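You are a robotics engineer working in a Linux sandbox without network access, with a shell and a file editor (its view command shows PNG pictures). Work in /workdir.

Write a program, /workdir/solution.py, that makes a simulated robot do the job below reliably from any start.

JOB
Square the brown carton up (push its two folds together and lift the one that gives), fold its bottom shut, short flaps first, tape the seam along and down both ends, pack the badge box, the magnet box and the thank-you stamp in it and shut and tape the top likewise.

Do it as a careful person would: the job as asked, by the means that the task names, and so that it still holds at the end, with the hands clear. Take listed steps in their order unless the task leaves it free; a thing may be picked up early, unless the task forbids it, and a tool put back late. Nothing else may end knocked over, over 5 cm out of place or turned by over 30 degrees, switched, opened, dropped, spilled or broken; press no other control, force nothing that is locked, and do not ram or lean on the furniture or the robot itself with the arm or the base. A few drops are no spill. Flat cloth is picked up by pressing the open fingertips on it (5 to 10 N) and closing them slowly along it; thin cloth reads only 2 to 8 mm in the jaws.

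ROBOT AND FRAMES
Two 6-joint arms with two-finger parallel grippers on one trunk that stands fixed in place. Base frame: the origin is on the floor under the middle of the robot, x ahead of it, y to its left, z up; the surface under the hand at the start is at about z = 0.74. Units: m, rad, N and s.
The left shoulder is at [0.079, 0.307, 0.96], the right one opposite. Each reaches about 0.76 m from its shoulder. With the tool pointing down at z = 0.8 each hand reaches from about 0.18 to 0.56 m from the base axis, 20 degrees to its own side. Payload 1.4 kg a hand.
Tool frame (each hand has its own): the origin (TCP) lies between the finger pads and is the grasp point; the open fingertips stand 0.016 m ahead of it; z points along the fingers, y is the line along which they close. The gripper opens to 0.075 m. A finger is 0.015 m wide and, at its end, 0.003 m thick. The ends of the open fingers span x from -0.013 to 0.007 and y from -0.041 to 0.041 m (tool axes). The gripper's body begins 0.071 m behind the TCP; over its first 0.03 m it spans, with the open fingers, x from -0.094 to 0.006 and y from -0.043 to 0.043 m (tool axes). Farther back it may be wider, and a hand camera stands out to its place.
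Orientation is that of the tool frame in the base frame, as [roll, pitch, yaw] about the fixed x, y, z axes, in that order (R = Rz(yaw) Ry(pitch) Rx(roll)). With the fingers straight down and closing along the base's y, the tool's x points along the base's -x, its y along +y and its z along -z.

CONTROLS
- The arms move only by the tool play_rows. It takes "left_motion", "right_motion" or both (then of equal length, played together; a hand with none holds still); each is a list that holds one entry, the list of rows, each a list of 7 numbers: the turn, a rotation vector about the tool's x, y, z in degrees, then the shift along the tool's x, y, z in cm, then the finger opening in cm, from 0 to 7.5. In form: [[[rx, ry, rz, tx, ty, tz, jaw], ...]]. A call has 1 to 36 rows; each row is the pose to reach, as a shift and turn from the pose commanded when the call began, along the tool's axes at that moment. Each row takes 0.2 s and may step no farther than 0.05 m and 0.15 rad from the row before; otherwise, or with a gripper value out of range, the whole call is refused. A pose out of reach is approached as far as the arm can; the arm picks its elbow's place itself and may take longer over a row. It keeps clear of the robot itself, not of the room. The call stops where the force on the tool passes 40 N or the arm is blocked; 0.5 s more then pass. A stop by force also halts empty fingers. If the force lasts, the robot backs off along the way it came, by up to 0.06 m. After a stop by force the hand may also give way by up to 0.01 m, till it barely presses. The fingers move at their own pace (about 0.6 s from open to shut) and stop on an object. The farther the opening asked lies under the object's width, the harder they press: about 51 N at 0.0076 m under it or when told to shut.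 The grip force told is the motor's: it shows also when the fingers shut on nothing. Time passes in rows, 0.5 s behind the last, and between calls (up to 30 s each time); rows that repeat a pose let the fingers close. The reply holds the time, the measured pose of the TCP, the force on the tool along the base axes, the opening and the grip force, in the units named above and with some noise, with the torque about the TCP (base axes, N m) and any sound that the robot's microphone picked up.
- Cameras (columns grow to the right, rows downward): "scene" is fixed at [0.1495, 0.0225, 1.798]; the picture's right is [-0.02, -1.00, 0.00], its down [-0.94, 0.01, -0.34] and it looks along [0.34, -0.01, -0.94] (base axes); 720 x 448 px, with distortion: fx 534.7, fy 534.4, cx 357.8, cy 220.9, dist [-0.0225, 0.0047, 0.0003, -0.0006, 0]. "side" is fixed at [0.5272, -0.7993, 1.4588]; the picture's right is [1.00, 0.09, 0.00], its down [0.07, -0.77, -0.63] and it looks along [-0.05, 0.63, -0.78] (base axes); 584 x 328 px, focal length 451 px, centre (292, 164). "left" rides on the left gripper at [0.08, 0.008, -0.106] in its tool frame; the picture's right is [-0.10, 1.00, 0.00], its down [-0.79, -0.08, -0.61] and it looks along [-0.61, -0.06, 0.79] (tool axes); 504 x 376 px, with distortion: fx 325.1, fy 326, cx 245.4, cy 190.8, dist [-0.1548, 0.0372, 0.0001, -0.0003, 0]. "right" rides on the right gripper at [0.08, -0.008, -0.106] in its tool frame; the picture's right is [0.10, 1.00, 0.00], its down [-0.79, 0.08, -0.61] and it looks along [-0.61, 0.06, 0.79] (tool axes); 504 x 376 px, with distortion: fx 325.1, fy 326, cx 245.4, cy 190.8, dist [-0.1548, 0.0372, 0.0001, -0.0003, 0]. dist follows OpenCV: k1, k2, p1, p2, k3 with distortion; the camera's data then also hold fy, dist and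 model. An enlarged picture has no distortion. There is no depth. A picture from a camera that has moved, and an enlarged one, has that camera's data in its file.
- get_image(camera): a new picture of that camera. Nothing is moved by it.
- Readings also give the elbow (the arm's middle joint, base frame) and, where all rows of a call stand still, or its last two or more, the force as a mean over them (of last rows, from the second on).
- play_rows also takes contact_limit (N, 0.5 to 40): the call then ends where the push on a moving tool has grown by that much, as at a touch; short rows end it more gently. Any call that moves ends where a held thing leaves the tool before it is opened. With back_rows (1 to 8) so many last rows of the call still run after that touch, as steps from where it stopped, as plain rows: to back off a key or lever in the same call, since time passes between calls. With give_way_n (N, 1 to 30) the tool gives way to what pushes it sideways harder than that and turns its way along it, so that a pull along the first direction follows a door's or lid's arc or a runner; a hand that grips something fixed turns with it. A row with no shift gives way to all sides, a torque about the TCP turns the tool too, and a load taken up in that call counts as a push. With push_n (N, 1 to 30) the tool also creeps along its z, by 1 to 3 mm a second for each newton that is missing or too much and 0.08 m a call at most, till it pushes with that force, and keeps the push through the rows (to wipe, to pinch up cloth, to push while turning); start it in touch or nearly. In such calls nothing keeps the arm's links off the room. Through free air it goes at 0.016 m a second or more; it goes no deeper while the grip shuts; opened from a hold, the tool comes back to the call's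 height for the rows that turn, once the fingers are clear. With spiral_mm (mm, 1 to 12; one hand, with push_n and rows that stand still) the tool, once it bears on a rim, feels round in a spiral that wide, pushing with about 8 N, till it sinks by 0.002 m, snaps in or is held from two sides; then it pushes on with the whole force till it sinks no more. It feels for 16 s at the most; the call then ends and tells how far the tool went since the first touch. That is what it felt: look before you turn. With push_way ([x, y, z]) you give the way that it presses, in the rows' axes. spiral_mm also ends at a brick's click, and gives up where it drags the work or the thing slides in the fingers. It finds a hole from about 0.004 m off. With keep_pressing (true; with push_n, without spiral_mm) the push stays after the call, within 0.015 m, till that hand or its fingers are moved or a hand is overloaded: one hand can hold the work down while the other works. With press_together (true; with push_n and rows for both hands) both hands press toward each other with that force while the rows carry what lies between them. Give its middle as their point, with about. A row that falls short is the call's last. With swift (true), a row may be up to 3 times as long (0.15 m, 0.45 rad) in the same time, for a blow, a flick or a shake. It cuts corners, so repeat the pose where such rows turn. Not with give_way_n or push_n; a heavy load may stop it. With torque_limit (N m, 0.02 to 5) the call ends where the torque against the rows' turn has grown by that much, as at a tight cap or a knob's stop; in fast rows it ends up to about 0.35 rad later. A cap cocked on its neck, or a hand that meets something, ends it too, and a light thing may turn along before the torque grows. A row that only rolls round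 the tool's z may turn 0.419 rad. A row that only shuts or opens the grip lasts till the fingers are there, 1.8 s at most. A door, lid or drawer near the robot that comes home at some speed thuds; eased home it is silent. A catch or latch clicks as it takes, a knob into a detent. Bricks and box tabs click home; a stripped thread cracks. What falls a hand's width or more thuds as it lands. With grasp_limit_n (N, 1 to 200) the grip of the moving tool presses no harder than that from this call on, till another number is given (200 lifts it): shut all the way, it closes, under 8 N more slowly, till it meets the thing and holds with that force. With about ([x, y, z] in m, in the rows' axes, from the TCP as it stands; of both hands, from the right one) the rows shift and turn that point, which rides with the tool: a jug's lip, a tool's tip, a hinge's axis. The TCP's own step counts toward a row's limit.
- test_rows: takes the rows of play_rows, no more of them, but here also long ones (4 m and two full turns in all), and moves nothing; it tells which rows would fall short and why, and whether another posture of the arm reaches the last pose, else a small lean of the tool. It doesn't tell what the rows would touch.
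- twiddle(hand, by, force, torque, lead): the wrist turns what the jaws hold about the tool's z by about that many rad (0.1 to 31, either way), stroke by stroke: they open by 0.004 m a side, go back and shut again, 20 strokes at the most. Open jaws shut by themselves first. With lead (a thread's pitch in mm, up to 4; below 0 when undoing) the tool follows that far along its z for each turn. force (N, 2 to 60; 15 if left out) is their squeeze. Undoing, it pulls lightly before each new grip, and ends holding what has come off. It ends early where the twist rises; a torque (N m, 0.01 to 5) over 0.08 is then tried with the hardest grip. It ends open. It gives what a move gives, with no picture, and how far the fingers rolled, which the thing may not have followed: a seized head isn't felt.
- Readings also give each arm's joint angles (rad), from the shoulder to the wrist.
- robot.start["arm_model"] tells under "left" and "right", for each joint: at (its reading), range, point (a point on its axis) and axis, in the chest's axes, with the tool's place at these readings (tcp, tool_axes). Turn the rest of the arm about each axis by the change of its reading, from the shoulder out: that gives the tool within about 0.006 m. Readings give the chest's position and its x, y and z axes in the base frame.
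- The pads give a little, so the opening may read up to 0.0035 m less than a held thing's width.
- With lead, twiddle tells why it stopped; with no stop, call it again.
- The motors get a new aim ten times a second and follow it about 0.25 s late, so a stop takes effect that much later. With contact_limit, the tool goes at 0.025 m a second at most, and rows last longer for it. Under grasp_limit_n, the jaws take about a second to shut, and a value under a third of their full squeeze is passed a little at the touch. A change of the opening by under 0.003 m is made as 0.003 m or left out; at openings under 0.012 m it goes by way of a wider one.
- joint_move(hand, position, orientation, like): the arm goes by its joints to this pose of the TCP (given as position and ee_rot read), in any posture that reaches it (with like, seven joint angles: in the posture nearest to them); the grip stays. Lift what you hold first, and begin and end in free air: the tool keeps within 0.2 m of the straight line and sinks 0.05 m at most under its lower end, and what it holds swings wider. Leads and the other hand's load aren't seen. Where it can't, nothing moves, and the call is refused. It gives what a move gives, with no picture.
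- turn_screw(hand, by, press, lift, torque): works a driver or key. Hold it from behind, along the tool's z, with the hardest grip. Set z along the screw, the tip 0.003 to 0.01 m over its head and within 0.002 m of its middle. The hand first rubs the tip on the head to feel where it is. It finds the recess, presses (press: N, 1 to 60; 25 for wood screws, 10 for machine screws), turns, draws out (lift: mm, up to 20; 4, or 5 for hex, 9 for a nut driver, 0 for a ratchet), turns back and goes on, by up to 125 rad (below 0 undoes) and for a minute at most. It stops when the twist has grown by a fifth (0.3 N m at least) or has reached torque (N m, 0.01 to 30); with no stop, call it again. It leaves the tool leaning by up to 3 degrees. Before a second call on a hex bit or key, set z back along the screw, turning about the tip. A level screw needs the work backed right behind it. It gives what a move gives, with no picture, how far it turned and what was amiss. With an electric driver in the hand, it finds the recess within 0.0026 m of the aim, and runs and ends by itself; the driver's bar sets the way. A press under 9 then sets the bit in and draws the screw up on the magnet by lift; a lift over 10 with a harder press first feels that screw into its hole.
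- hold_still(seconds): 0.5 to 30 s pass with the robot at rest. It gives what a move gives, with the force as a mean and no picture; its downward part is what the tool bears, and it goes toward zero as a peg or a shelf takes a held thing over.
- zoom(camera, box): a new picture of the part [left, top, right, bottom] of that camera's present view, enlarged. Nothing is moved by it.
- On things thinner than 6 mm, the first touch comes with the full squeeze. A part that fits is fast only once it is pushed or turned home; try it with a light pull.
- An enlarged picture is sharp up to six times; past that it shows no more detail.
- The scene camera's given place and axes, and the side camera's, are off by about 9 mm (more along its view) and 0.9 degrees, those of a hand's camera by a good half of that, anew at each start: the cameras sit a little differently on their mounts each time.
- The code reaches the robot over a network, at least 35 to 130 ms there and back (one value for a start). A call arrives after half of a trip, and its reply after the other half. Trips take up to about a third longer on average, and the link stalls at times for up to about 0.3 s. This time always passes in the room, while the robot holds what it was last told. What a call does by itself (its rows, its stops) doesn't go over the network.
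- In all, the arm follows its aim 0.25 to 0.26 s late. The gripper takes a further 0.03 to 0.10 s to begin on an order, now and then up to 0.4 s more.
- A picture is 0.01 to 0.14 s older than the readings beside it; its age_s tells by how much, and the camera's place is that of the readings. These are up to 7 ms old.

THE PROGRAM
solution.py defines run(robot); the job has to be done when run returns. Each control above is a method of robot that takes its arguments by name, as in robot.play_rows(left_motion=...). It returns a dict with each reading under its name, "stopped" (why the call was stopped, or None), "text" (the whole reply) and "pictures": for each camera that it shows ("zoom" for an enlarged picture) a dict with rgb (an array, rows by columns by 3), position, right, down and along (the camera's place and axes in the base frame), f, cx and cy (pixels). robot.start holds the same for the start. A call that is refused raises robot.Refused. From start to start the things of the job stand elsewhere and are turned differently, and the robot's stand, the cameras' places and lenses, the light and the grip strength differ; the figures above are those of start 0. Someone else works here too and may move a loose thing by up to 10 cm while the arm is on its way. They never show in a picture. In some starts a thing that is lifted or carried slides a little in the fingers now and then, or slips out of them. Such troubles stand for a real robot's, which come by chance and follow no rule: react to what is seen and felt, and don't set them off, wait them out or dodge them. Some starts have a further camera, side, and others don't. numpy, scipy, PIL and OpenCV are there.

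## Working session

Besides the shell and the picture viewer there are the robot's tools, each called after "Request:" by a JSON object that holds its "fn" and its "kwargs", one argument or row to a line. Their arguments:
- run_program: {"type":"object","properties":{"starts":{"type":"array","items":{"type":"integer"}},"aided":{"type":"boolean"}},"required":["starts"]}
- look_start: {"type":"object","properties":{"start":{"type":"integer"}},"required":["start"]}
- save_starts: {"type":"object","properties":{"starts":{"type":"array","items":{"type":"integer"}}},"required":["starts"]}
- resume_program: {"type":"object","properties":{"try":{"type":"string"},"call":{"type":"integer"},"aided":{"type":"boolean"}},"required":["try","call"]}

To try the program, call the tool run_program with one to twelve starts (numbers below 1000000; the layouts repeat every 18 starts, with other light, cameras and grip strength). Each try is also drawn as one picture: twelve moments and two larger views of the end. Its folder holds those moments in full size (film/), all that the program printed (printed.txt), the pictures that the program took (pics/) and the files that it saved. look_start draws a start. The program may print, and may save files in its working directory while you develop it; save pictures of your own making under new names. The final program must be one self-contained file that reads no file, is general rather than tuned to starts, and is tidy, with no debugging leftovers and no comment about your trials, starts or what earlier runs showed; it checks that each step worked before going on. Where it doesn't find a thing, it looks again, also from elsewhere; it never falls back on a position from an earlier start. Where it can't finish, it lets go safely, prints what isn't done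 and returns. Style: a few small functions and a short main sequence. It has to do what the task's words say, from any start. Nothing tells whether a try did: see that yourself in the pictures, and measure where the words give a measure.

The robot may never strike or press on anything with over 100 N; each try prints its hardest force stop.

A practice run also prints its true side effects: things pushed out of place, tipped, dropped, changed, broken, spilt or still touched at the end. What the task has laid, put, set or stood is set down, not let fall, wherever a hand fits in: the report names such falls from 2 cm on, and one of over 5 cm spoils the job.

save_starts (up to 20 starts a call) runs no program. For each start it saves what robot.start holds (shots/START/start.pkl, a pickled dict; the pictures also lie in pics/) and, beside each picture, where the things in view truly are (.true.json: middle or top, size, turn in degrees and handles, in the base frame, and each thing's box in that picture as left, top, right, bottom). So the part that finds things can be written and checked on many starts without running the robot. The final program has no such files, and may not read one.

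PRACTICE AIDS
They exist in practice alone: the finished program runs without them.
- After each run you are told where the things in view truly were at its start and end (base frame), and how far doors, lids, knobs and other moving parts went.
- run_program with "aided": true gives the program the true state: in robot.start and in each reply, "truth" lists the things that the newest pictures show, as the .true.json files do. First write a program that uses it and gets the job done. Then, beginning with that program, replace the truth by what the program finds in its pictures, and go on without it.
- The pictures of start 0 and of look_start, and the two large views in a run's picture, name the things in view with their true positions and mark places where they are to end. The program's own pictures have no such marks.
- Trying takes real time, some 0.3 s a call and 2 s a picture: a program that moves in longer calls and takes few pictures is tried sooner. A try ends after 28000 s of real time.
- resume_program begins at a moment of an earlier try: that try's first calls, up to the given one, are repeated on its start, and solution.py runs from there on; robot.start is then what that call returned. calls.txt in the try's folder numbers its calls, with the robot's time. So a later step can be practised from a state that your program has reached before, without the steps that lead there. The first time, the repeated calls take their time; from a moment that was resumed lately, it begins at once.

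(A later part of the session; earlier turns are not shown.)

```bash
cd /workdir; ls; cat b.sh r.py l.sh; wc -l dev/*.py; cat dev/base.py dev/rig.py
```

```text
b.sh
dev
l.sh
m.py
pics
r.py
runs
shots
solution.py
start0
v
cat dev/base.py dev/rig.py "$@" > solution.py; python3 -c "import ast;ast.parse(open('solution.py').read())"
#!/usr/bin/env python3
# r.py run call files... : build solution.py that resumes
import sys,glob,pickle,os
run,call=int(sys.argv[1]),int(sys.argv[2])
d=[r for r in glob.glob('runs/*') if int(os.path.basename(r).split('_')[0])==run][0]
L=pickle.load(open(d+'/log.pkl','rb')); e=dict(L[call-1]); e['n']=call; e.setdefault('T',{})
st=int(os.path.basename(d).split('start')[1].split('_')[0])
P=pickle.load(open(f'shots/{st}/start.pkl','rb'))['pictures']
e['cams']={c:{**{k:v for k,v in P[c].items() if k!='rgb'},'shape':P[c]['rgb'].shape[:2]} for c in('scene','side') if c in P}
src=''.join(open(f).read() for f in ['dev/base.py','dev/rig.py']+sys.argv[3:])
open('solution.py','w').write(src+'\nRESUME=%r\n'%pickle.dumps(e)); compile(src,'s','exec'); print(os.path.basename(d),call)
d=$(ls -d runs/* | sort -t/ -k2 -n | tail -1); echo $d; date +%T; cat $d/log.txt | tail -${1:-80}
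  175 dev/aid.py
   45 dev/base.py
   18 dev/clear.py
   26 dev/e1.py
   10 dev/e10.py
   19 dev/e11.py
   14 dev/e12.py
   21 dev/e13.py
   19 dev/e14.py
    2 dev/e15.py
    2 dev/e16.py
    2 dev/e17.py
   11 dev/e18.py
   16 dev/e19.py
   28 dev/e2.py
    2 dev/e20.py
   25 dev/e3.py
   27 dev/e4.py
   26 dev/e5.py
   19 dev/e6.py
   24 dev/e7.py
   17 dev/e8.py
   15 dev/e9.py
   23 dev/gun.py
   21 dev/rect.py
  122 dev/rig.py
    5 dev/t2.py
   11 dev/t3.py
   29 dev/t_gun.py
   13 dev/t_kin.py
   13 dev/t_stiff.py
  800 total
import numpy as np, json, pickle, time
from scipy.spatial.transform import Rotation as Rot
np.set_printoptions(precision=4,suppress=True,linewidth=200)
X,Y,Z=np.eye(3)
D2R=np.pi/180
def rv(v): return Rot.from_rotvec(v).as_matrix()
def logr(R): return Rot.from_matrix(R).as_rotvec()
def rpy(a): return Rot.from_euler('xyz',a).as_matrix()
def unit(v): v=np.asarray(v,float); return v/np.linalg.norm(v)
def frame(z,y):
    z=unit(z); y=np.asarray(y,float); y=unit(y-z*(y@z)); return np.column_stack([np.cross(y,z),y,z])
def Rx(a): c,s=np.cos(a),np.sin(a); return np.array([[1,0,0],[0,c,-s],[0,s,c]])
def Ry(a): c,s=np.cos(a),np.sin(a); return np.array([[c,0,s],[0,1,0],[-s,0,c]])
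def Rz(a): c,s=np.cos(a),np.sin(a); return np.array([[c,-s,0],[s,c,0],[0,0,1]])
QLO=np.array([-2.583,-1.536,0.035,-1.536,0.035,-2.059]); QHI=np.array([3.019,2.059,3.054,1.536,3.107,2.059])
MIR=np.diag([1.,-1,1]); T0=np.array([[1.,0,0],[0,0,1],[0,-1,0]])
def fk(h,q,links=False):
    R=Rz(q[0]); p0=np.array([0.06,-0.3,0.96]); p1=p0+R@[0.02,0,0]; ax=[Z,R[:,1],R[:,1],R[:,1]]
    R=R@Ry(q[1]); p2=p1+R@[0,0,0.264]
    R=R@Ry(q[2]); p3=p2+R@[-0.06,0,0.245]
    R=R@Ry(q[3]); w=p3+R@[0,0,0.074]; ax.append(R[:,0])
    R=R@Rx(q[4]); ax.append(R[:,1]); R=R@Ry(q[5])@T0
    p=w+R@[0.044,0,0.1663]
    P=np.array([p0,p1,p2,p3,w,w]); ax=np.array(ax)
    if h=='left': p=MIR@p; R=MIR@R@MIR; P=P@MIR; ax=-ax@MIR
    return (p,R,P,ax) if links else (p,R)
def ik(h,p,R):
    p=np.asarray(p,float)
    if h=='left': p=MIR@p; R=MIR@R@MIR
    w=p-R@[0.044,0,0.1663]-[0.06,-0.3,0.96]
    q1=np.arctan2(w[1],w[0]); M=Rz(-q1)@R; z=M[:,2]
    q5=np.arccos(np.clip(z[1],-1,1)); s=np.arctan2(z[0],z[2])
    if s<-1.0: s+=2*np.pi
    N=(Ry(s)@Rx(q5)).T@M@T0.T; q6=np.arctan2(N[0,2],N[0,0])
    a=np.hypot(w[0],w[1])-0.02-0.074*np.sin(s); b=w[2]-0.074*np.cos(s)
    l1=0.264; l2=np.hypot(0.06,0.245); d=np.hypot(a,b)
    c=(d*d-l1*l1-l2*l2)/(2*l1*l2); e=np.arccos(np.clip(c,-1,1))
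    q2=np.arctan2(a,b)-np.arctan2(l2*np.sin(e),l1+l2*np.cos(e)); q3=e+np.arctan2(0.06,0.245)
    q=np.array([q1,q2,q3,s-q2-q3,q5,q6])
    m=min((q-QLO).min(),(QHI-q).min(),(l1+l2-d)*20)
    return q,m
def jq(r,h): return np.array(r[h+'_joint angles'])[[0,1,3,4,5,6]]
def jac(h,q,at=None):
    p,R,P,ax=fk(h,q,True)
    return np.vstack([np.cross(ax,(p if at is None else at)-P).T,ax.T])
HANDS=('left','right')
_LOG=open('log.txt','w')
def log(*a): print(*a,file=_LOG,flush=True)
def lerp(a,b,t):
    return (a[0]+(b[0]-a[0])*t, a[1]@rv(logr(a[1].T@b[1])*t))
KP=np.array([80,80,80,10,10,10.])
BAND=np.radians([0.3,1.3,1.0,1.2,0.95,0.85])
class Rig:
    def __init__(s,robot):
        s.robot=robot; s.r=robot.start; s.log=[]; s.T=truth(s.r)
        s.cmd={}; s.aim={}; s.lead={}; s.jaw={}; s.push={}; s.load={h:(0,np.zeros(3)) for h in HANDS}; s.mem={}
        if 'left_position' not in s.r: s.r=pickle.loads(RESUME)['r']
        for h in HANDS: s.resync(h); s.jaw[h]=s.r[h+'_finger_gap']*100
        if 'RESUME' in globals():
            e=pickle.loads(RESUME); s.log=[None]*e['n']; s.cams=e['cams']; s.T={**e['T'],**s.T}
            s.cmd,s.aim,s.lead,s.jaw,s.push=[e[k] for k in('cmd','aim','lead','jaw','push')]; s.load=e.get('load',s.load); s.mem=e.get('mem',{})
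    def state(s): return pickle.dumps((s.cmd,s.aim,s.lead,s.jaw))
    def resync(s,h): s.cmd[h]=s.aim[h]=s.pose(h); s.lead[h]=np.zeros(6); s.push[h]=np.zeros(6)
    def command(s,h,q,w):
        W,c=s.load[h]; w=w+np.r_[W*Z,np.cross(fk(h,q)[1]@c,W*Z)]
        return fk(h,np.clip(q+s.lead[h]+jac(h,q).T@w/KP,QLO+0.005,QHI-0.005))
    def pose(s,h): return np.array(s.r[h+'_position']),rpy(s.r[h+'_ee_rot'])
    def force(s,h): return np.array(s.r.get(h+'_mean force',s.r[h+'_ft_force']))
    def note(s,r,tag=''):
        s.r=r
        if 'truth' in r: s.T.update(truth(r))
        s.log.append(dict(r={k:v for k,v in r.items() if k!='pictures'},cmd=dict(s.cmd),aim=dict(s.aim),lead=dict(s.lead),push=dict(s.push),T=dict(s.T),jaw=dict(s.jaw),load=dict(s.load),mem=dict(s.mem),tag=tag))
        for k,v in r.items():
            if k not in('stops so far','heard') and not k.startswith('stopped in') and (k=='stopped' and v or isinstance(v,str) and k not in('text','stopped') or 'sound' in k): log('  !!',len(s.log),k,v)
        return r
    def send(s,rows,**k):
        out={h:[] for h in rows}; last=dict(s.cmd)
        for i in range(len(next(iter(rows.values())))):
            m=max(int(max(np.linalg.norm(rows[h][i][0]-last[h][0])/0.048,np.linalg.norm(logr(last[h][1].T@rows[h][i][1]))/0.145))+1 for h in rows)
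            for h in rows:
                out[h]+=[lerp(last[h],rows[h][i],j/m)+(rows[h][i][2],) for j in range(1,m+1)]; last[h]=rows[h][i]
        N=len(out[h]); size=int(np.ceil(N/np.ceil(N/36)))
        for a in range(0,N,size):
            kw={}
            for h in out:
                p0,R0=s.cmd[h]
                kw[h+'_motion']=[[[float(x) for x in (*np.degrees(logr(R0.T@R)),*(100*R0.T@(p-p0)),np.clip(j,0,7.5))] for p,R,j in out[h][a:a+size]]]
            r=s.robot.play_rows(**kw,**k)
            for h in out:
                p,R,j=out[h][a:a+size][-1]; s.cmd[h]=(p,R); s.jaw[h]=j
            if r['stopped'] or any('out of reach' in k for k in r):
                s.r=r
                for h in out: s.resync(h)
            s.note(r)
            if any('out of reach' in k for k in r) and getattr(s,'strict',True): s.pic('side'); s.save(); raise SystemExit
            if r['stopped'] or any('out of reach' in k for k in r): break
        return r
    def play(s,paths,step=0.03,turn=0.1,hold=0,joint=False,rows_min=1,**k):
        """paths: hand -> list of (p,R[,jaw]) way points, the same count for each hand"""
        n=len(next(iter(paths.values()))); rows={h:[] for h in paths}; jaw=dict(s.jaw)
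        for i in range(n):
            m=rows_min
            for h,P in paths.items():
                m=max(m,int(np.ceil(max(np.linalg.norm(np.array(P[i][0])-s.aim[h][0])/step,np.linalg.norm(logr(s.aim[h][1].T@P[i][1]))/turn))))
                if joint: m=max(m,int(np.abs(ik(h,*P[i][:2])[0]-ik(h,*s.aim[h])[0]).max()/turn))
            for h,P in paths.items():
                g=(np.array(P[i][0],float),P[i][1])
                if len(P[i])>2 and P[i][2] is not None: jaw[h]=P[i][2]
                q0=qa=ik(h,*s.aim[h])[0]; qb=ik(h,*g)[0]; bad=None
                wa=s.push[h]; wb=np.r_[P[i][3],np.zeros(3)][:6] if len(P[i])>3 else wa
                for j in range(1,m+1):
                    q,mm=(qa+(qb-qa)*j/m,1) if joint else ik(h,*lerp(s.aim[h],g,j/m))
                    if mm<0 or np.abs(q-q0).max()>0.5: bad=q
                    s.lead[h]=np.clip(s.lead[h]+6*(q-q0),np.minimum(-BAND,s.lead[h]),np.maximum(BAND,s.lead[h])); q0=q
                    rows[h].append(s.command(h,q,wa+(wb-wa)*j/m)+(jaw[h],))
                if bad is not None:
                    log('  ?? unreachable',h,g[0],bad); s.nbad=getattr(s,'nbad',0)+1
                    if s.nbad>6: s.save(); raise SystemExit
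                s.aim[h]=g; s.push[h]=wb
        for h in rows: rows[h]+=[rows[h][-1]]*hold
        return s.send(rows,**k)
    def go(s,h,p,R=None,jaw=None,**k):
        return s.play({h:[(p,s.aim[h][1] if R is None else R,jaw)]},**k)
    def by(s,h,d,**k): return s.go(h,s.aim[h][0]+d,**k)
    def grip(s,h,jaw,hold=3,**k): return s.send({h:[s.cmd[h]+(jaw,)]*hold},**k)
    def jump(s,h,p,R):
        r=s.robot.joint_move(hand=h,position=[float(x) for x in p],orientation=[float(x) for x in Rot.from_matrix(R).as_euler('xyz')])
        s.cmd[h]=s.aim[h]=(np.array(p,float),R); s.lead[h]=np.zeros(6); return s.note(r)
    def err(s,h):
        a=s.pose(h); return a[0]-s.aim[h][0], logr(a[1]@s.aim[h][1].T)
    def settle(s,hands=HANDS,n=2,tol=0.0015):
        for i in range(n):
            rows={}
            for h in hands:
                e,w=s.err(h)
                if np.linalg.norm(e)<tol and np.linalg.norm(w)<tol*10: continue
                qa=ik(h,*s.aim[h])[0]; e=qa-ik(h,*s.pose(h))[0]; pull=s.lead[h]+e
                new=np.where((pull*e>0)&(np.abs(pull)>0.7*BAND),pull,0.9*BAND*np.sign(e))
                s.lead[h]=np.where(np.abs(e)>0.12*BAND,new,s.lead[h])
                rows[h]=[s.command(h,qa,s.push[h])+(s.jaw[h],)]*2
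            if not rows: break
            s.send(rows)
    def show(s,tag,hands=HANDS):
        t=f"#{len(s.log)} {tag} t={s.r['time']}"
        for h in hands:
            e,w=s.err(h); t+=f" |{h[0]} {np.round(s.pose(h)[0]*1000).astype(int)} e{np.round(e*1000).astype(int)}{np.round(np.degrees(w)).astype(int)} F{np.round(s.force(h)).astype(int)} g{s.r[h+'_finger_gap']*1000:.1f}"
        log(t)
    def pic(s,cam,box=None):
        r=s.robot.get_image(camera=cam) if box is None else s.robot.zoom(camera=cam,box=[int(b) for b in box])
        if 'truth' in r: s.T.update(truth(r))
        p=r['pictures'][cam if box is None else 'zoom']
        s.log.append(dict(truth=r.get('truth'),tag='pic',cam=cam,box=box,cmd=dict(s.cmd),aim=dict(s.aim),lead=dict(s.lead),push=dict(s.push),T=dict(s.T),jaw=dict(s.jaw),load=dict(s.load),mem=dict(s.mem),r={k:v for k,v in s.r.items() if k!='pictures'}))
        return p
    def zoom_at(s,cam,p,size):
        c=s.cams[cam] if hasattr(s,'cams') and cam in s.cams else None
        if c is None:
            c=s.robot.start['pictures'].get(cam) if cam in('scene','side') else None
            if c is None: c=s.pic(cam)
            s.cams={**getattr(s,'cams',{}),cam:c}
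        d=np.array(p)-c['position']; z=d@c['along']; u=c['cx']+c['f']*(d@c['right'])/z; v=c['cy']+c['f']*(d@c['down'])/z; w=c['f']*size/z/2
        H,W=c['rgb'].shape[:2] if 'rgb' in c else c['shape']
        return s.pic(cam,[max(0,u-w*1.4),max(0,v-w*.9),min(W,u+w*1.4),min(H,v+w*.9)])
    def save(s): pickle.dump(s.log,open('log.pkl','wb'))
def truth(r): return {t['name'].replace('brown carton','c').strip():t for t in r.get('truth',[])}
def angles(T): return ' '.join(f"{k[2]}{'B' if 'bottom' in k else 'T' if 'top' in k else 'W'}={t['now']:.0f}" for k,t in sorted(T.items(),key=lambda kt:(kt[0].split()[2:],kt[0])) if 'now' in t)
def wr(F,R,at=0.012):
    F=np.array(F,float); return np.r_[F,np.cross(at*R[:,2],F)]
```

```bash
cd /workdir; cat dev/gun.py dev/aid.py; cat dev/e18.py dev/e20.py
```

```text
ROLLER=np.array([0.1415,-0.051,0])
def gun_grip(phi,gx=-0.07): return np.array([gx,-0.017,0]),frame(X*np.sin(phi*D2R)-Z*np.cos(phi*D2R),Y)
def gunpose(roller,t,al):
    al=al*D2R; xg=-np.sin(al)*Z-np.cos(al)*t; yg=np.cos(al)*Z-np.sin(al)*t; Rg=np.column_stack([xg,yg,np.cross(xg,yg)]); return np.array(roller)-Rg@ROLLER,Rg
def look_pose(h,p,along,d,up=Z,off=0.22):
    sg=1 if h=='right' else -1
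    Ct=frame(np.array([-0.61,0.06*sg,0.79])-off*np.array([-0.79,0.08*sg,-0.61]),[-0.79,0.08*sg,-0.61]); best=None
    for roll in np.arange(-180,180,15):
        along=unit(along); R=rv(along*roll*D2R)@frame(along,-up)@Ct.T; P=np.array(p)-d*along-R@[0.08,-0.008*sg,-0.106]
        m=min(ik(h,P,R)[1],0.3)-abs(roll)*0.0003
        if best is None or m>best[0]: best=(m,P,R)
    return best[1:]

class Gun:
    def __init__(s,g,phi=40,gx=-0.07):
        s.g=g; s.p,s.R=gun_grip(phi,gx); s.rol=s.R.T@(ROLLER-s.p); g.load['right']=(5.0,s.R.T@(np.array([0.008,0,0])-s.p))
    def wp(s,roller,t,al,F=np.zeros(3)):
        c,Rg=gunpose(roller,t,al); R=Rg@s.R; F=np.array(F,float)
        return (c+Rg@s.p,R,None,np.r_[F,np.cross(R@s.rol,F)])
    def roller(s):
        p,R=s.g.pose('right'); return p+R@s.rol
    def say(s,tag):
        g=s.g; g.show(tag,['right']); G=g.T['teal tape gun']; log('      rol',np.round(s.roller()*1000),'M',g.r['right_moment'],'true',G['centre'],G['foot_top_z'],G['yaw'],G['tilt'],'cart',g.T['c']['centre'],g.T['c']['yaw'],[k for k in g.T if 'tape' in k and 'gun' not in k])
N0=np.zeros(3); TOP=0.74
def lean(d,deg): return -Z*np.cos(deg*D2R)+unit(d)*np.sin(deg*D2R)
def tipat(p,R,F=N0,jaw=0,d=0.015): return (np.array(p)-d*R[:,2],R,jaw,wr(F,R))
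def best_frame(h,p,z,y):
    return max((frame(z,s*np.array(y)) for s in(1,-1)),key=lambda R:(min(ik(h,p,R)[1],0.3),-abs(ik(h,p,R)[0][5])))
def cframe(g):
    """centre of the walls, a (bottom to top), u (right wall to left wall), w (front to back), theta"""
    g.pic('side'); g.pic('scene'); T=g.T
    H2=np.array(T['c right wall']['pivot']); H4=np.array(T['c left wall']['pivot']); F=np.array(T['c']['centre'])
    a=-unit(T['c left wall']['axis']); u=F-H2; u=unit(u-a*(u@a))
    return (H2+H4)/2,a,u,np.cross(a,u),T['c left wall']['now']
def home(g,hands=HANDS,z=1.06):
    P={}
    for h in hands:
        s=1 if h=='left' else -1; R=frame(lean(X,25),Y); P[h]=[(np.array([0.3,0.36*s,z]),R,None,N0)]
    g.play(P,joint=True,turn=0.14,step=0.045)
def park(g):
    for k,name in enumerate(sorted(('badge box','magnet box','thank-you stamp'),key=lambda n:g.T[n]['centre'][0])):
        t=g.T[name]; p=np.array(t['centre']); p[2]=TOP+0.02; e=Rz(t['yaw']*D2R)@X; y=np.cross(Z,e); h='left'
        rad=unit((p-[0.06,0.3,0])*[1,1,0])
        for tl in range(0,70,10):
            d=e*np.sign(e@rad); R=best_frame(h,p,lean(d if abs(e@rad)>0.5 else rad,tl),y)
            if min(ik(h,p,R)[1],ik(h,p+0.08*Z,R)[1])>0.1: break
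        g.play({h:[(p+0.12*Z,R,7.5)]},joint=True,turn=0.14,step=0.045); g.go(h,p,step=0.02,hold=1)
        g.grip(h,0,hold=6,grasp_limit_n=15); g.show(name,[h])
        q=np.array([0.29+0.095*k,0.38,p[2]+0.002]); Rq=max((Rz(np.arctan2(s*y[0],s*y[1]))@R for s in(1,-1)),key=lambda R:ik(h,q,R)[1])
        g.play({h:[(p+0.08*Z,R),(q+0.08*Z,Rq)]},joint=True,turn=0.14,step=0.045); g.go(h,q,step=0.02,hold=1); g.grip(h,7.5,hold=3); g.by(h,0.1*Z,step=0.045)
    g.grip('left',0,hold=1,grasp_limit_n=200)
def flat(g):
    g.pic('side'); g.pic('scene'); b=g.T['c back wall']; a=-unit(b['axis']*np.array([1,1,0])); u=np.cross(Z,a); RF=np.array(b['pivot']); RF[2]=TOP
    return RF+0.185*u,u
def arrange(g,goal=np.array([0.385,-0.075,TOP])):
    c,u=flat(g); y0=np.arctan2(-u[0],u[1])
    def at(f,z,F):
        cc=c+(goal-c)*f; uu=Rz(y0*(1-f))@Y
        return {h:[tipat(cc+s*0.12*uu+z*Z,frame(lean(X-s*Y,15),Y),-F*Z)] for h,s in(('left',1),('right',-1))}
    g.play(at(0,0.10,0),joint=True,turn=0.14,step=0.045); g.play(at(0,0.012,0),step=0.02); g.play(at(0,0.006,5),rows_min=3,hold=1)
    P=[at(f,0.006,5) for f in np.linspace(0.2,1,5)]; g.play({h:[p[h][0] for p in P] for h in HANDS},step=0.015,hold=2); g.show('dragged')
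    g.play(at(1,0.08,0)); log(flat(g))
def square(g):
    T=g.T; c,u=flat(g); a=np.cross(u,Z)
    def Rs(tl,tr,fl=0,fr=0): return frame(lean(-u,tl)+fl*a,u),frame(lean(u,tr)+fr*a,u)
    def two(L,**k): return g.play({'left':[x[0] for x in L],'right':[x[1] for x in L]},**k)
    def say(s): g.show(s); log('     ',T['c left wall']['now'],T['c right wall']['pivot'],T['c back wall']['pivot'])
    def st(l,r,RL,RR,F,dl=N0,dr=N0): d=unit(l-r); return tipat(l,RL,-F*d+dl,d=0.012),tipat(r,RR,F*d+dr,d=0.012)
    RL,RR=Rs(10,10); l=c+0.2*u+0.005*Z; r=c-0.2*u+0.005*Z
    two([st(l+0.08*Z,r+0.08*Z,RL,RR,0),st(l+0.02*Z,r+0.02*Z,RL,RR,0)],hold=1); two([st(l,r,RL,RR,0)],step=0.005,hold=1)
    l=l-0.018*u; r=r+0.018*u
    two([st(l,r,RL,RR,0)],step=0.005,hold=1); two([st(l,r,RL,RR,8,-2*Z,-Z)],rows_min=4,hold=1)
    r=r+0.02*Z; two([st(l,r,RL,RR,8,-2*Z,Z)],rows_min=5,hold=1); say('up'); d0=np.linalg.norm(g.pose('left')[0]-g.pose('right')[0])
    for t in [(15,0),(21,0),(27,0),(15,15),(9,0),(21,20),(35,0)]:
        two([st(l,r,*Rs(*t),21,-2*Z,Z)],turn=0.05,rows_min=5,hold=2); say(str(t))
        if T['c left wall']['now']>5: break
    H2=r+0.15*u*np.cos(7*D2R); H2[2]=TOP+0.003
    def arc(th,F):
        t=th*D2R; k=min(1,max(0,th-20)/60)
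        return st(l+0.006*k*Z,H2+(0.15-0.012*k)*(-u*np.cos(t)+Z*np.sin(t))-0.006*k*(u*np.sin(t)+Z*np.cos(t)),*Rs(15+35*min(1,th/90),8*k,0.3*k,0.15*k),F)
    two([arc(*x) for x in((15,16),(25,12),(35,9),(50,6),(70,4),(90,3),(106,2))],step=0.01,rows_min=3,hold=1); say('106')
    def over(lam,eps,F=2.0,back=0):
        l_,e=lam*D2R,eps*D2R; w=u*np.sin(l_)+Z*np.cos(l_); n=u*np.cos(l_)-Z*np.sin(l_)
        return st(H2+0.22*(u*np.cos(e)+Z*np.sin(e))+0.008*w+(0.006+back)*n,H2+0.138*w-(0.006+back)*n,*Rs(50,8,0.3,0.15),F,0.5*Z*(eps>0))
    two([over(16,e) for e in range(5,46,5)],step=0.012,hold=3); say('max')
    two([over(16,e,1.5) for e in range(40,-1,-5)]+[over(8,0,0),over(0,0,0),over(-10,0,0,0.015)],step=0.012,hold=1); say('free')
    two([tuple((g.aim[h][0]+0.04*s*u+0.03*Z,g.aim[h][1]) for h,s in(('left',1),('right',-1)))]); log(cframe(g))
SIDE={'left':1,'right':-1}
def cstate(g,tag=''):
    C,a,u,w,th=cframe(g); log('   carton',tag,np.round(C*1000),'a',np.round(a,2),'u',np.round(u,2),angles(g.T)); return C,a,u,w,th
def rolled(h,p,z,q6):
    R=frame(z,Y if abs(unit(z)[1])<0.9 else Z)
    for i in range(5): R=R@Rz(-SIDE[h]*(q6-ik(h,p,R)[0][5]))
    return R
def swing(g,path,v,half,roll=(-0.7,0.7),F=3,look=()):
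    """path: list of grip centres"""
    def at(C,f,gap,F):
        out={}
        for h,s in SIDE.items():
            z=unit(-s*v-0.6*Z+0.3*np.cross(v,Z)); p=C+s*(half+gap)*v; out[h]=tipat(p,rolled(h,p,z,roll[0]+(roll[1]-roll[0])*f),-s*F*v,0,0.017)
        return out
    def run(L,**k): return g.play({h:[x[h] for x in L] for h in HANDS},**k)
    C0,C1=path[0][0],path[-1][0]
    run([at(C0+0.1*Z,0,0.05,0)],joint=True,turn=0.14,step=0.045); run([at(C0,0,0.03,0)],hold=1); run([at(C0,0,0.0,0)],step=0.008); run([at(C0,0,0,F)],rows_min=2,hold=1); g.show('pressed'); cstate(g)
    for C,f in path[1:]:
        run([at(C,f,0,F)],step=0.012,turn=0.08,hold=1); g.show('turn'); cstate(g)
    run([at(C1,1,0.01,0),at(C1,1,0.04,0)],step=0.01); g.show('let go')
def stand(g,C,a,u,th,goal=np.array([0.395,0.03,0.]),yaw1=-68,beta=22,psi0=28,ug=0.01):
    h='right'; yaw0=np.arctan2(a[1],a[0])/D2R; gl=np.array([-0.1105,ug,0.075]); low=np.array([0.1255,ug,-0.075])
    Rl=frame([np.cos(beta*D2R),np.sin(beta*D2R),0],-Z); R0=Rz(yaw0*D2R); g0=C+R0@gl+0.005*a; g1=goal+Rz(yaw1*D2R)@Ry(np.pi/2)@gl
    def at(f):
        Rc=Rz((yaw0+(yaw1-yaw0)*f**1.5)*D2R)@Ry((psi0+(90-psi0)*f)*D2R); p=g0+(g1-g0)*np.array([f**2,f,0]); p[2]=0.742+(Rc@(gl-low))[2]
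        return p,Rc@Rl,None,N0
    R=at(0)[1]; g0[2]=0.908; log(np.round([ik(h,*at(f)[:2])[1] for f in np.linspace(0,1,9)],2),ik(h,g0-0.06*R[:,2],R))
    g.play({h:[(g0-0.06*R[:,2]+0.1*Z,R,6.0,N0)]},joint=True,turn=0.14,step=0.045); g.go(h,g0-0.055*R[:,2]*[1,1,0]-0.003*Z,hold=1); g.go(h,g0,step=0.015,hold=1); g.show('in',[h]); cstate(g)
    g.grip(h,0,hold=3); g.show('pinch',[h]); cstate(g)
    for k in range(3):
        g.play({h:[at(f) for f in np.linspace(0,1,13)[1+4*k:5+4*k]]},step=0.015,turn=0.07,hold=1); g.show('up',[h]); cstate(g)
    g.grip(h,3.0,hold=2); g.by(h,-0.05*g.aim[h][1][:,2]); g.show('out',[h])
class Box:
    """standing carton: c on the table, u along the seam (far), v to the left, rim height"""
    def __init__(s,g,rim):
        C,a,u,w,th=cstate(g); s.c=np.array([C[0],C[1],rim]); s.u=unit(u*[1,1,0]); s.u*=np.sign(s.u[0]); s.v=np.cross(Z,s.u)
    def at(s,u,v,z): return s.c+u*s.u+v*s.v+z*Z
    def dirn(s,fw,left): return unit(-Z+np.tan(fw*D2R)*s.u+np.tan(left*D2R)*s.v)
def two(g,L,**k): return g.play({h:[x[h] for x in L] for h in L[0]},**k)
def on_flap(B,e,half,z0,phi,r,off=0.004):
    f=phi*D2R; n=e*np.cos(f)+Z*np.sin(f)
    return B.c+half*e+z0*Z+r*(Z*np.cos(f)-e*np.sin(f))+off*n,-n
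def shorts(g,B,tau=0.33):
    def both(d,z,dv=0,ln=33,jaw=5.5,k=1):
        o={}
        for h,s in SIDE.items():
            e=s*B.u; r=np.hypot(d,z); F=k*tau/r*(-e*z-Z*d)/r*min(1,max(0,np.arctan2(d,z)/0.5))
            p=B.c+e*(0.1085-d+0.029)+(z-0.003)*Z+s*dv*B.v
            R=max((frame(lean(-s*B.v,ln),t*B.u) for t in(1,-1)),key=lambda R:s*R[:,0]@B.v); o[h]=tipat(p,R,F,jaw,0.016)
        return o
    def st(t): g.show(t); cstate(g)
    two(g,[both(-0.025,0.095,0,47)],joint=True,turn=0.14,step=0.045); two(g,[both(-0.025,0.055,0,39)],hold=1)
    two(g,[both(-0.003,0.055,0,36),both(0.02,0.052),both(0.035,0.04,0.003,30),both(0.04,0.02,0.006,27),both(0.04,0.0,0.01,25),both(0.036,-0.026,0.012,24)],step=0.01,hold=1); st('126')
    two(g,[both(0.044,-0.026,0.012,24,5.5,0.5)]); g.send({h:[g.cmd[h]+(1.7,)]*5 for h in HANDS}); st('squeezed')
    g.send({h:[g.cmd[h]+(5.5,)]*4 for h in HANDS}); two(g,[both(0.036,0.03,0.006,28,5.5,0),both(0.02,0.09,0,42,5.5,0)],hold=1); st('out')
def fing(p,R,F=N0,jaw=0,side=0,x=0.004):
    o=R@[x,side*(jaw/200+0.002),0.015]; F=np.array(F,float); return (np.array(p)-o,R,jaw,np.r_[F,np.cross(o,F)])
def hold_frame(B,ang=58,ln=55,roll=0):
    d=Rz(-ang*D2R)@B.u; return frame(lean(d,ln),np.cross(Z,d))@Rz(roll*D2R)
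def tip(g,h,x=0.004):
    p,R=g.pose(h); return p+R@[x,0,0.015]
OTHER={'left':'right','right':'left'}
def longs(g,B,u0=-0.012):
    def fr(h,ang,ln): d=Rz(-SIDE[h]*ang*D2R)@B.u; return frame(lean(d,ln),np.cross(Z,d))
    def at(h,d,z,H=0,V=0,R=None,du=0):
        e=SIDE[h]*B.v; return fing(B.c+(0.077-d)*e+z*Z+(u0+du)*B.u,fr(h,30,33) if R is None else R,-H*e-V*Z,x=0)
    def brace(h,d,H=0,z=-0.012): return at(h,d,z,H,0,fr(h,45,45))
    def st(t): g.show(t); cstate(g)
    def depth(h): return 0.077-SIDE[h]*(tip(g,h,0)-B.c)@B.v
    def fold(h,Rend=None):
        o=OTHER[h]; H=5
        two(g,[{h:at(h,-0.006,0.052),o:brace(o,-0.002)},{h:at(h,0,0.052,2.5),o:brace(o,0,2.5)}],step=0.015)
        for i in range(4):
            two(g,[{h:at(h,0.032,0.052,H,1.5),o:brace(o,0,H)}],step=0.012); d=depth(h)+depth(o); st(f'{h} d={d:.3f}')
            if d>0.024: break
            H+=2
        two(g,[{h:at(h,0.047,0.03,H*0.7,5),o:brace(o,0,H*0.6)},{h:at(h,0.053,0.003,0,9,Rend),o:brace(o,-0.003,0)}],step=0.012); st('down')
    two(g,[{'right':at('right',-0.03,0.09),'left':brace('left',-0.035,0,0.08)}],joint=True,turn=0.14,step=0.045); two(g,[{'right':at('right',-0.025,0.052),'left':brace('left',-0.025)}])
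    fold('right')
    two(g,[{'right':at('right',0.03,0.055),'left':brace('left',-0.02)},{'right':at('right',-0.025,0.04),'left':at('left',-0.02,0.052)},{'right':brace('right',-0.02),'left':at('left',-0.02,0.052)}]); st('swap')
    RL=hold_frame(B); fold('left',RL); R=fr('right',50,45)
    g.play({'right':[at('right',-0.02,0.02,R=R),at('right',-0.01,0.06,R=R,du=0.04),at('right',0.03,0.052,R=R,du=0.04)]})
    g.play({'right':[at('right',0.043,0.025,1.5,4,R,0.04),at('right',0.048,0.003,0,9,R,0.04)]},step=0.012); st('both')
    p=B.at(u0,0.02,0.003)
    g.play({'left':[fing(p,hold_frame(B,roll=12*min(1,j/2)),-9*Z,j,1,0) for j in(1.5,3,4.5,6,7.5)]+[fing(p-0.0395*RL[:,1],RL,-15*Z,7.5,0,0)]},step=0.012,hold=1); st('spread')
    g.play({'right':[(g.aim['right'][0]+0.04*Z-0.05*B.v,g.aim['right'][1],None,N0)]}); st('held')
def take_gun(g,phi=35,gx=-0.05):
    G=g.T['teal tape gun']; c=np.array(G['centre']); Rg=Rz(G['yaw']*D2R); p,R=gun_grip(phi,gx); P=c+Rg@p; RR=Rg@R
    g.play({'right':[(P+0.12*Z-0.03*RR[:,2],RR,6,N0)]},joint=True,turn=0.14,step=0.045); g.go('right',P+0.04*Z); g.go('right',P,step=0.01,hold=1); g.settle(['right'])
    g.grip('right',0,hold=4); gun=Gun(g,phi,gx); g.by('right',0.08*Z,step=0.02); g.by('right',0.15*Z); g.mem['gun']=(P,RR); return gun
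from scipy.optimize import least_squares
def gun_true(g,gun):
    G=g.T['teal tape gun']; c=np.array(G['centre']); R0=g.pose('right')[1]@gun.R.T
    def res(w):
        R=rv(w)@R0; return np.r_[(R@[-0.0935,-0.017,0]-np.array(G['handles'][0])+c)/0.0005,(np.arctan2(R[1,0],R[0,0])/D2R-G['yaw'])/0.3,(np.arccos(R[2,2])/D2R-G['tilt'])/0.3,w/0.3]
    R=rv(least_squares(res,np.zeros(3)).x)@R0; return c+R@ROLLER,R,logr(R@R0.T)
def box_now(g,rim):
    T=g.T; B=Box.__new__(Box); c=np.array(T['c inside']['top']); B.c=np.array([c[0],c[1],rim]); B.u=Rz(T['c inside']['yaw']*D2R)@X; B.u*=np.sign(B.u[0]); B.v=np.cross(Z,B.u); return B
class Roll:
    def __init__(s,g,gun,B):
        s.g,s.gun,s.B=g,gun,B; s.A=np.array([B.u,B.v,Z]); s.F=np.zeros(3); s.M=np.zeros(3); s.off=np.zeros(3); s.rot=np.zeros(3); s.F,s.M,s.off,s.rot=g.mem.get('roll',(s.F,s.M,s.off,s.rot))
    def wp(s,p,al,F=N0):
        c,Rg=gunpose(N0,-s.B.u,al); R=rv(-s.rot)@Rg@s.gun.R; F=s.A.T@(np.array(F)+s.F)
        return (s.B.c+s.A.T@np.array(p)-s.off-R@s.gun.rol,R,None,np.r_[F,np.cross(R@s.gun.rol,F)+s.M])
    def go(s,pts,al,n=None,F=N0,tag='',gain=0.7,step=0.006,**k):
        g=s.g; r=g.play({'right':[s.wp(p,al,F) for p in pts]},step=step,hold=1,**k)
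        P,R,w=gun_true(g,s.gun); read=s.gun.roller(); s.off+=0.7*(P-read-s.off); s.rot+=0.7*(w-s.rot)
        s.at=s.A@(P-s.B.c); e=np.array(pts[-1])-s.A@(read+s.off-s.B.c)
        if n is not None: e=e-np.array(n)*(e@n)
        s.F=s.F+gain*110*e; g.mem['roll']=(s.F,s.M.copy(),s.off.copy(),s.rot.copy()); G=g.T['teal tape gun']
        log(f"#{len(g.log)} {tag} aim{np.round(np.array(pts[-1])*1000).astype(int)} true{np.round(s.at*1000).astype(int)} off{np.round(s.A@s.off*1000).astype(int)} Fi{np.round(s.F,1)} Fr{np.round(s.A@g.force('right')).astype(int)} yaw{G['yaw']-np.arctan2(s.B.u[1],s.B.u[0])/D2R:.0f} tilt{G['tilt']} al{np.arcsin(-R[2,0])/D2R:.0f} box{np.round(s.A@(np.array(g.T['c inside']['top'])-s.B.c)*1000).astype(int)[:2]} {r.get('heard','')}")
def run(robot):
    g=Rig(robot); B=Box(g,0.917); h='right'; R=hold_frame(B,58,55)
    g.play({'left':[fing(B.at(-0.052,0,0.008),R,-14*Z,7.5)]},hold=2); g.show('hold'); B=Box(g,0.917)
    gun=take_gun(g); g.play({h:[gun.wp(B.at(0.12,-0.2,0.05),-B.u,40)]},joint=True,turn=0.1); g.pic('scene'); K=Roll(g,gun,B); U=np.array([1.,0,0])
    K.go([(0.16,0,0.035)],48,step=0.03,gain=0); g.pic('right'); g.pic('scene'); K.go([(0.15,0,-0.045)],50,step=0.02,gain=0); K.go([(0.14,0,-0.045)],50); K.go([(0.135,0,-0.045)],50); g.pic('right'); g.pic('scene')
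    K.go([(0.122,0,-0.045)],50,U,-3*U); K.go([(0.122,0,-0.045)],50,U,-3*U)
    for z in(-0.03,-0.015,0): K.go([(0.122,0,z)],50,U,-3*U+2*Z)
    for a in(0.6,1.2):
        n=np.array([np.cos(a),0,np.sin(a)]); K.go([0.1105*U+0.0115*n],50,n,-3*n+2*np.cross(n,Y))
    for u in(0.1,0.085,0.07): K.go([(u,0,0.0115)],50,Z,-5*Z-2*U)
    g.pic('right'); g.zoom_at('scene',B.at(0.07,0,0),0.2); cstate(g); g.save()
def run(robot):
    g=Rig(robot); longs(g,Box(g,0.917)); g.save()
```

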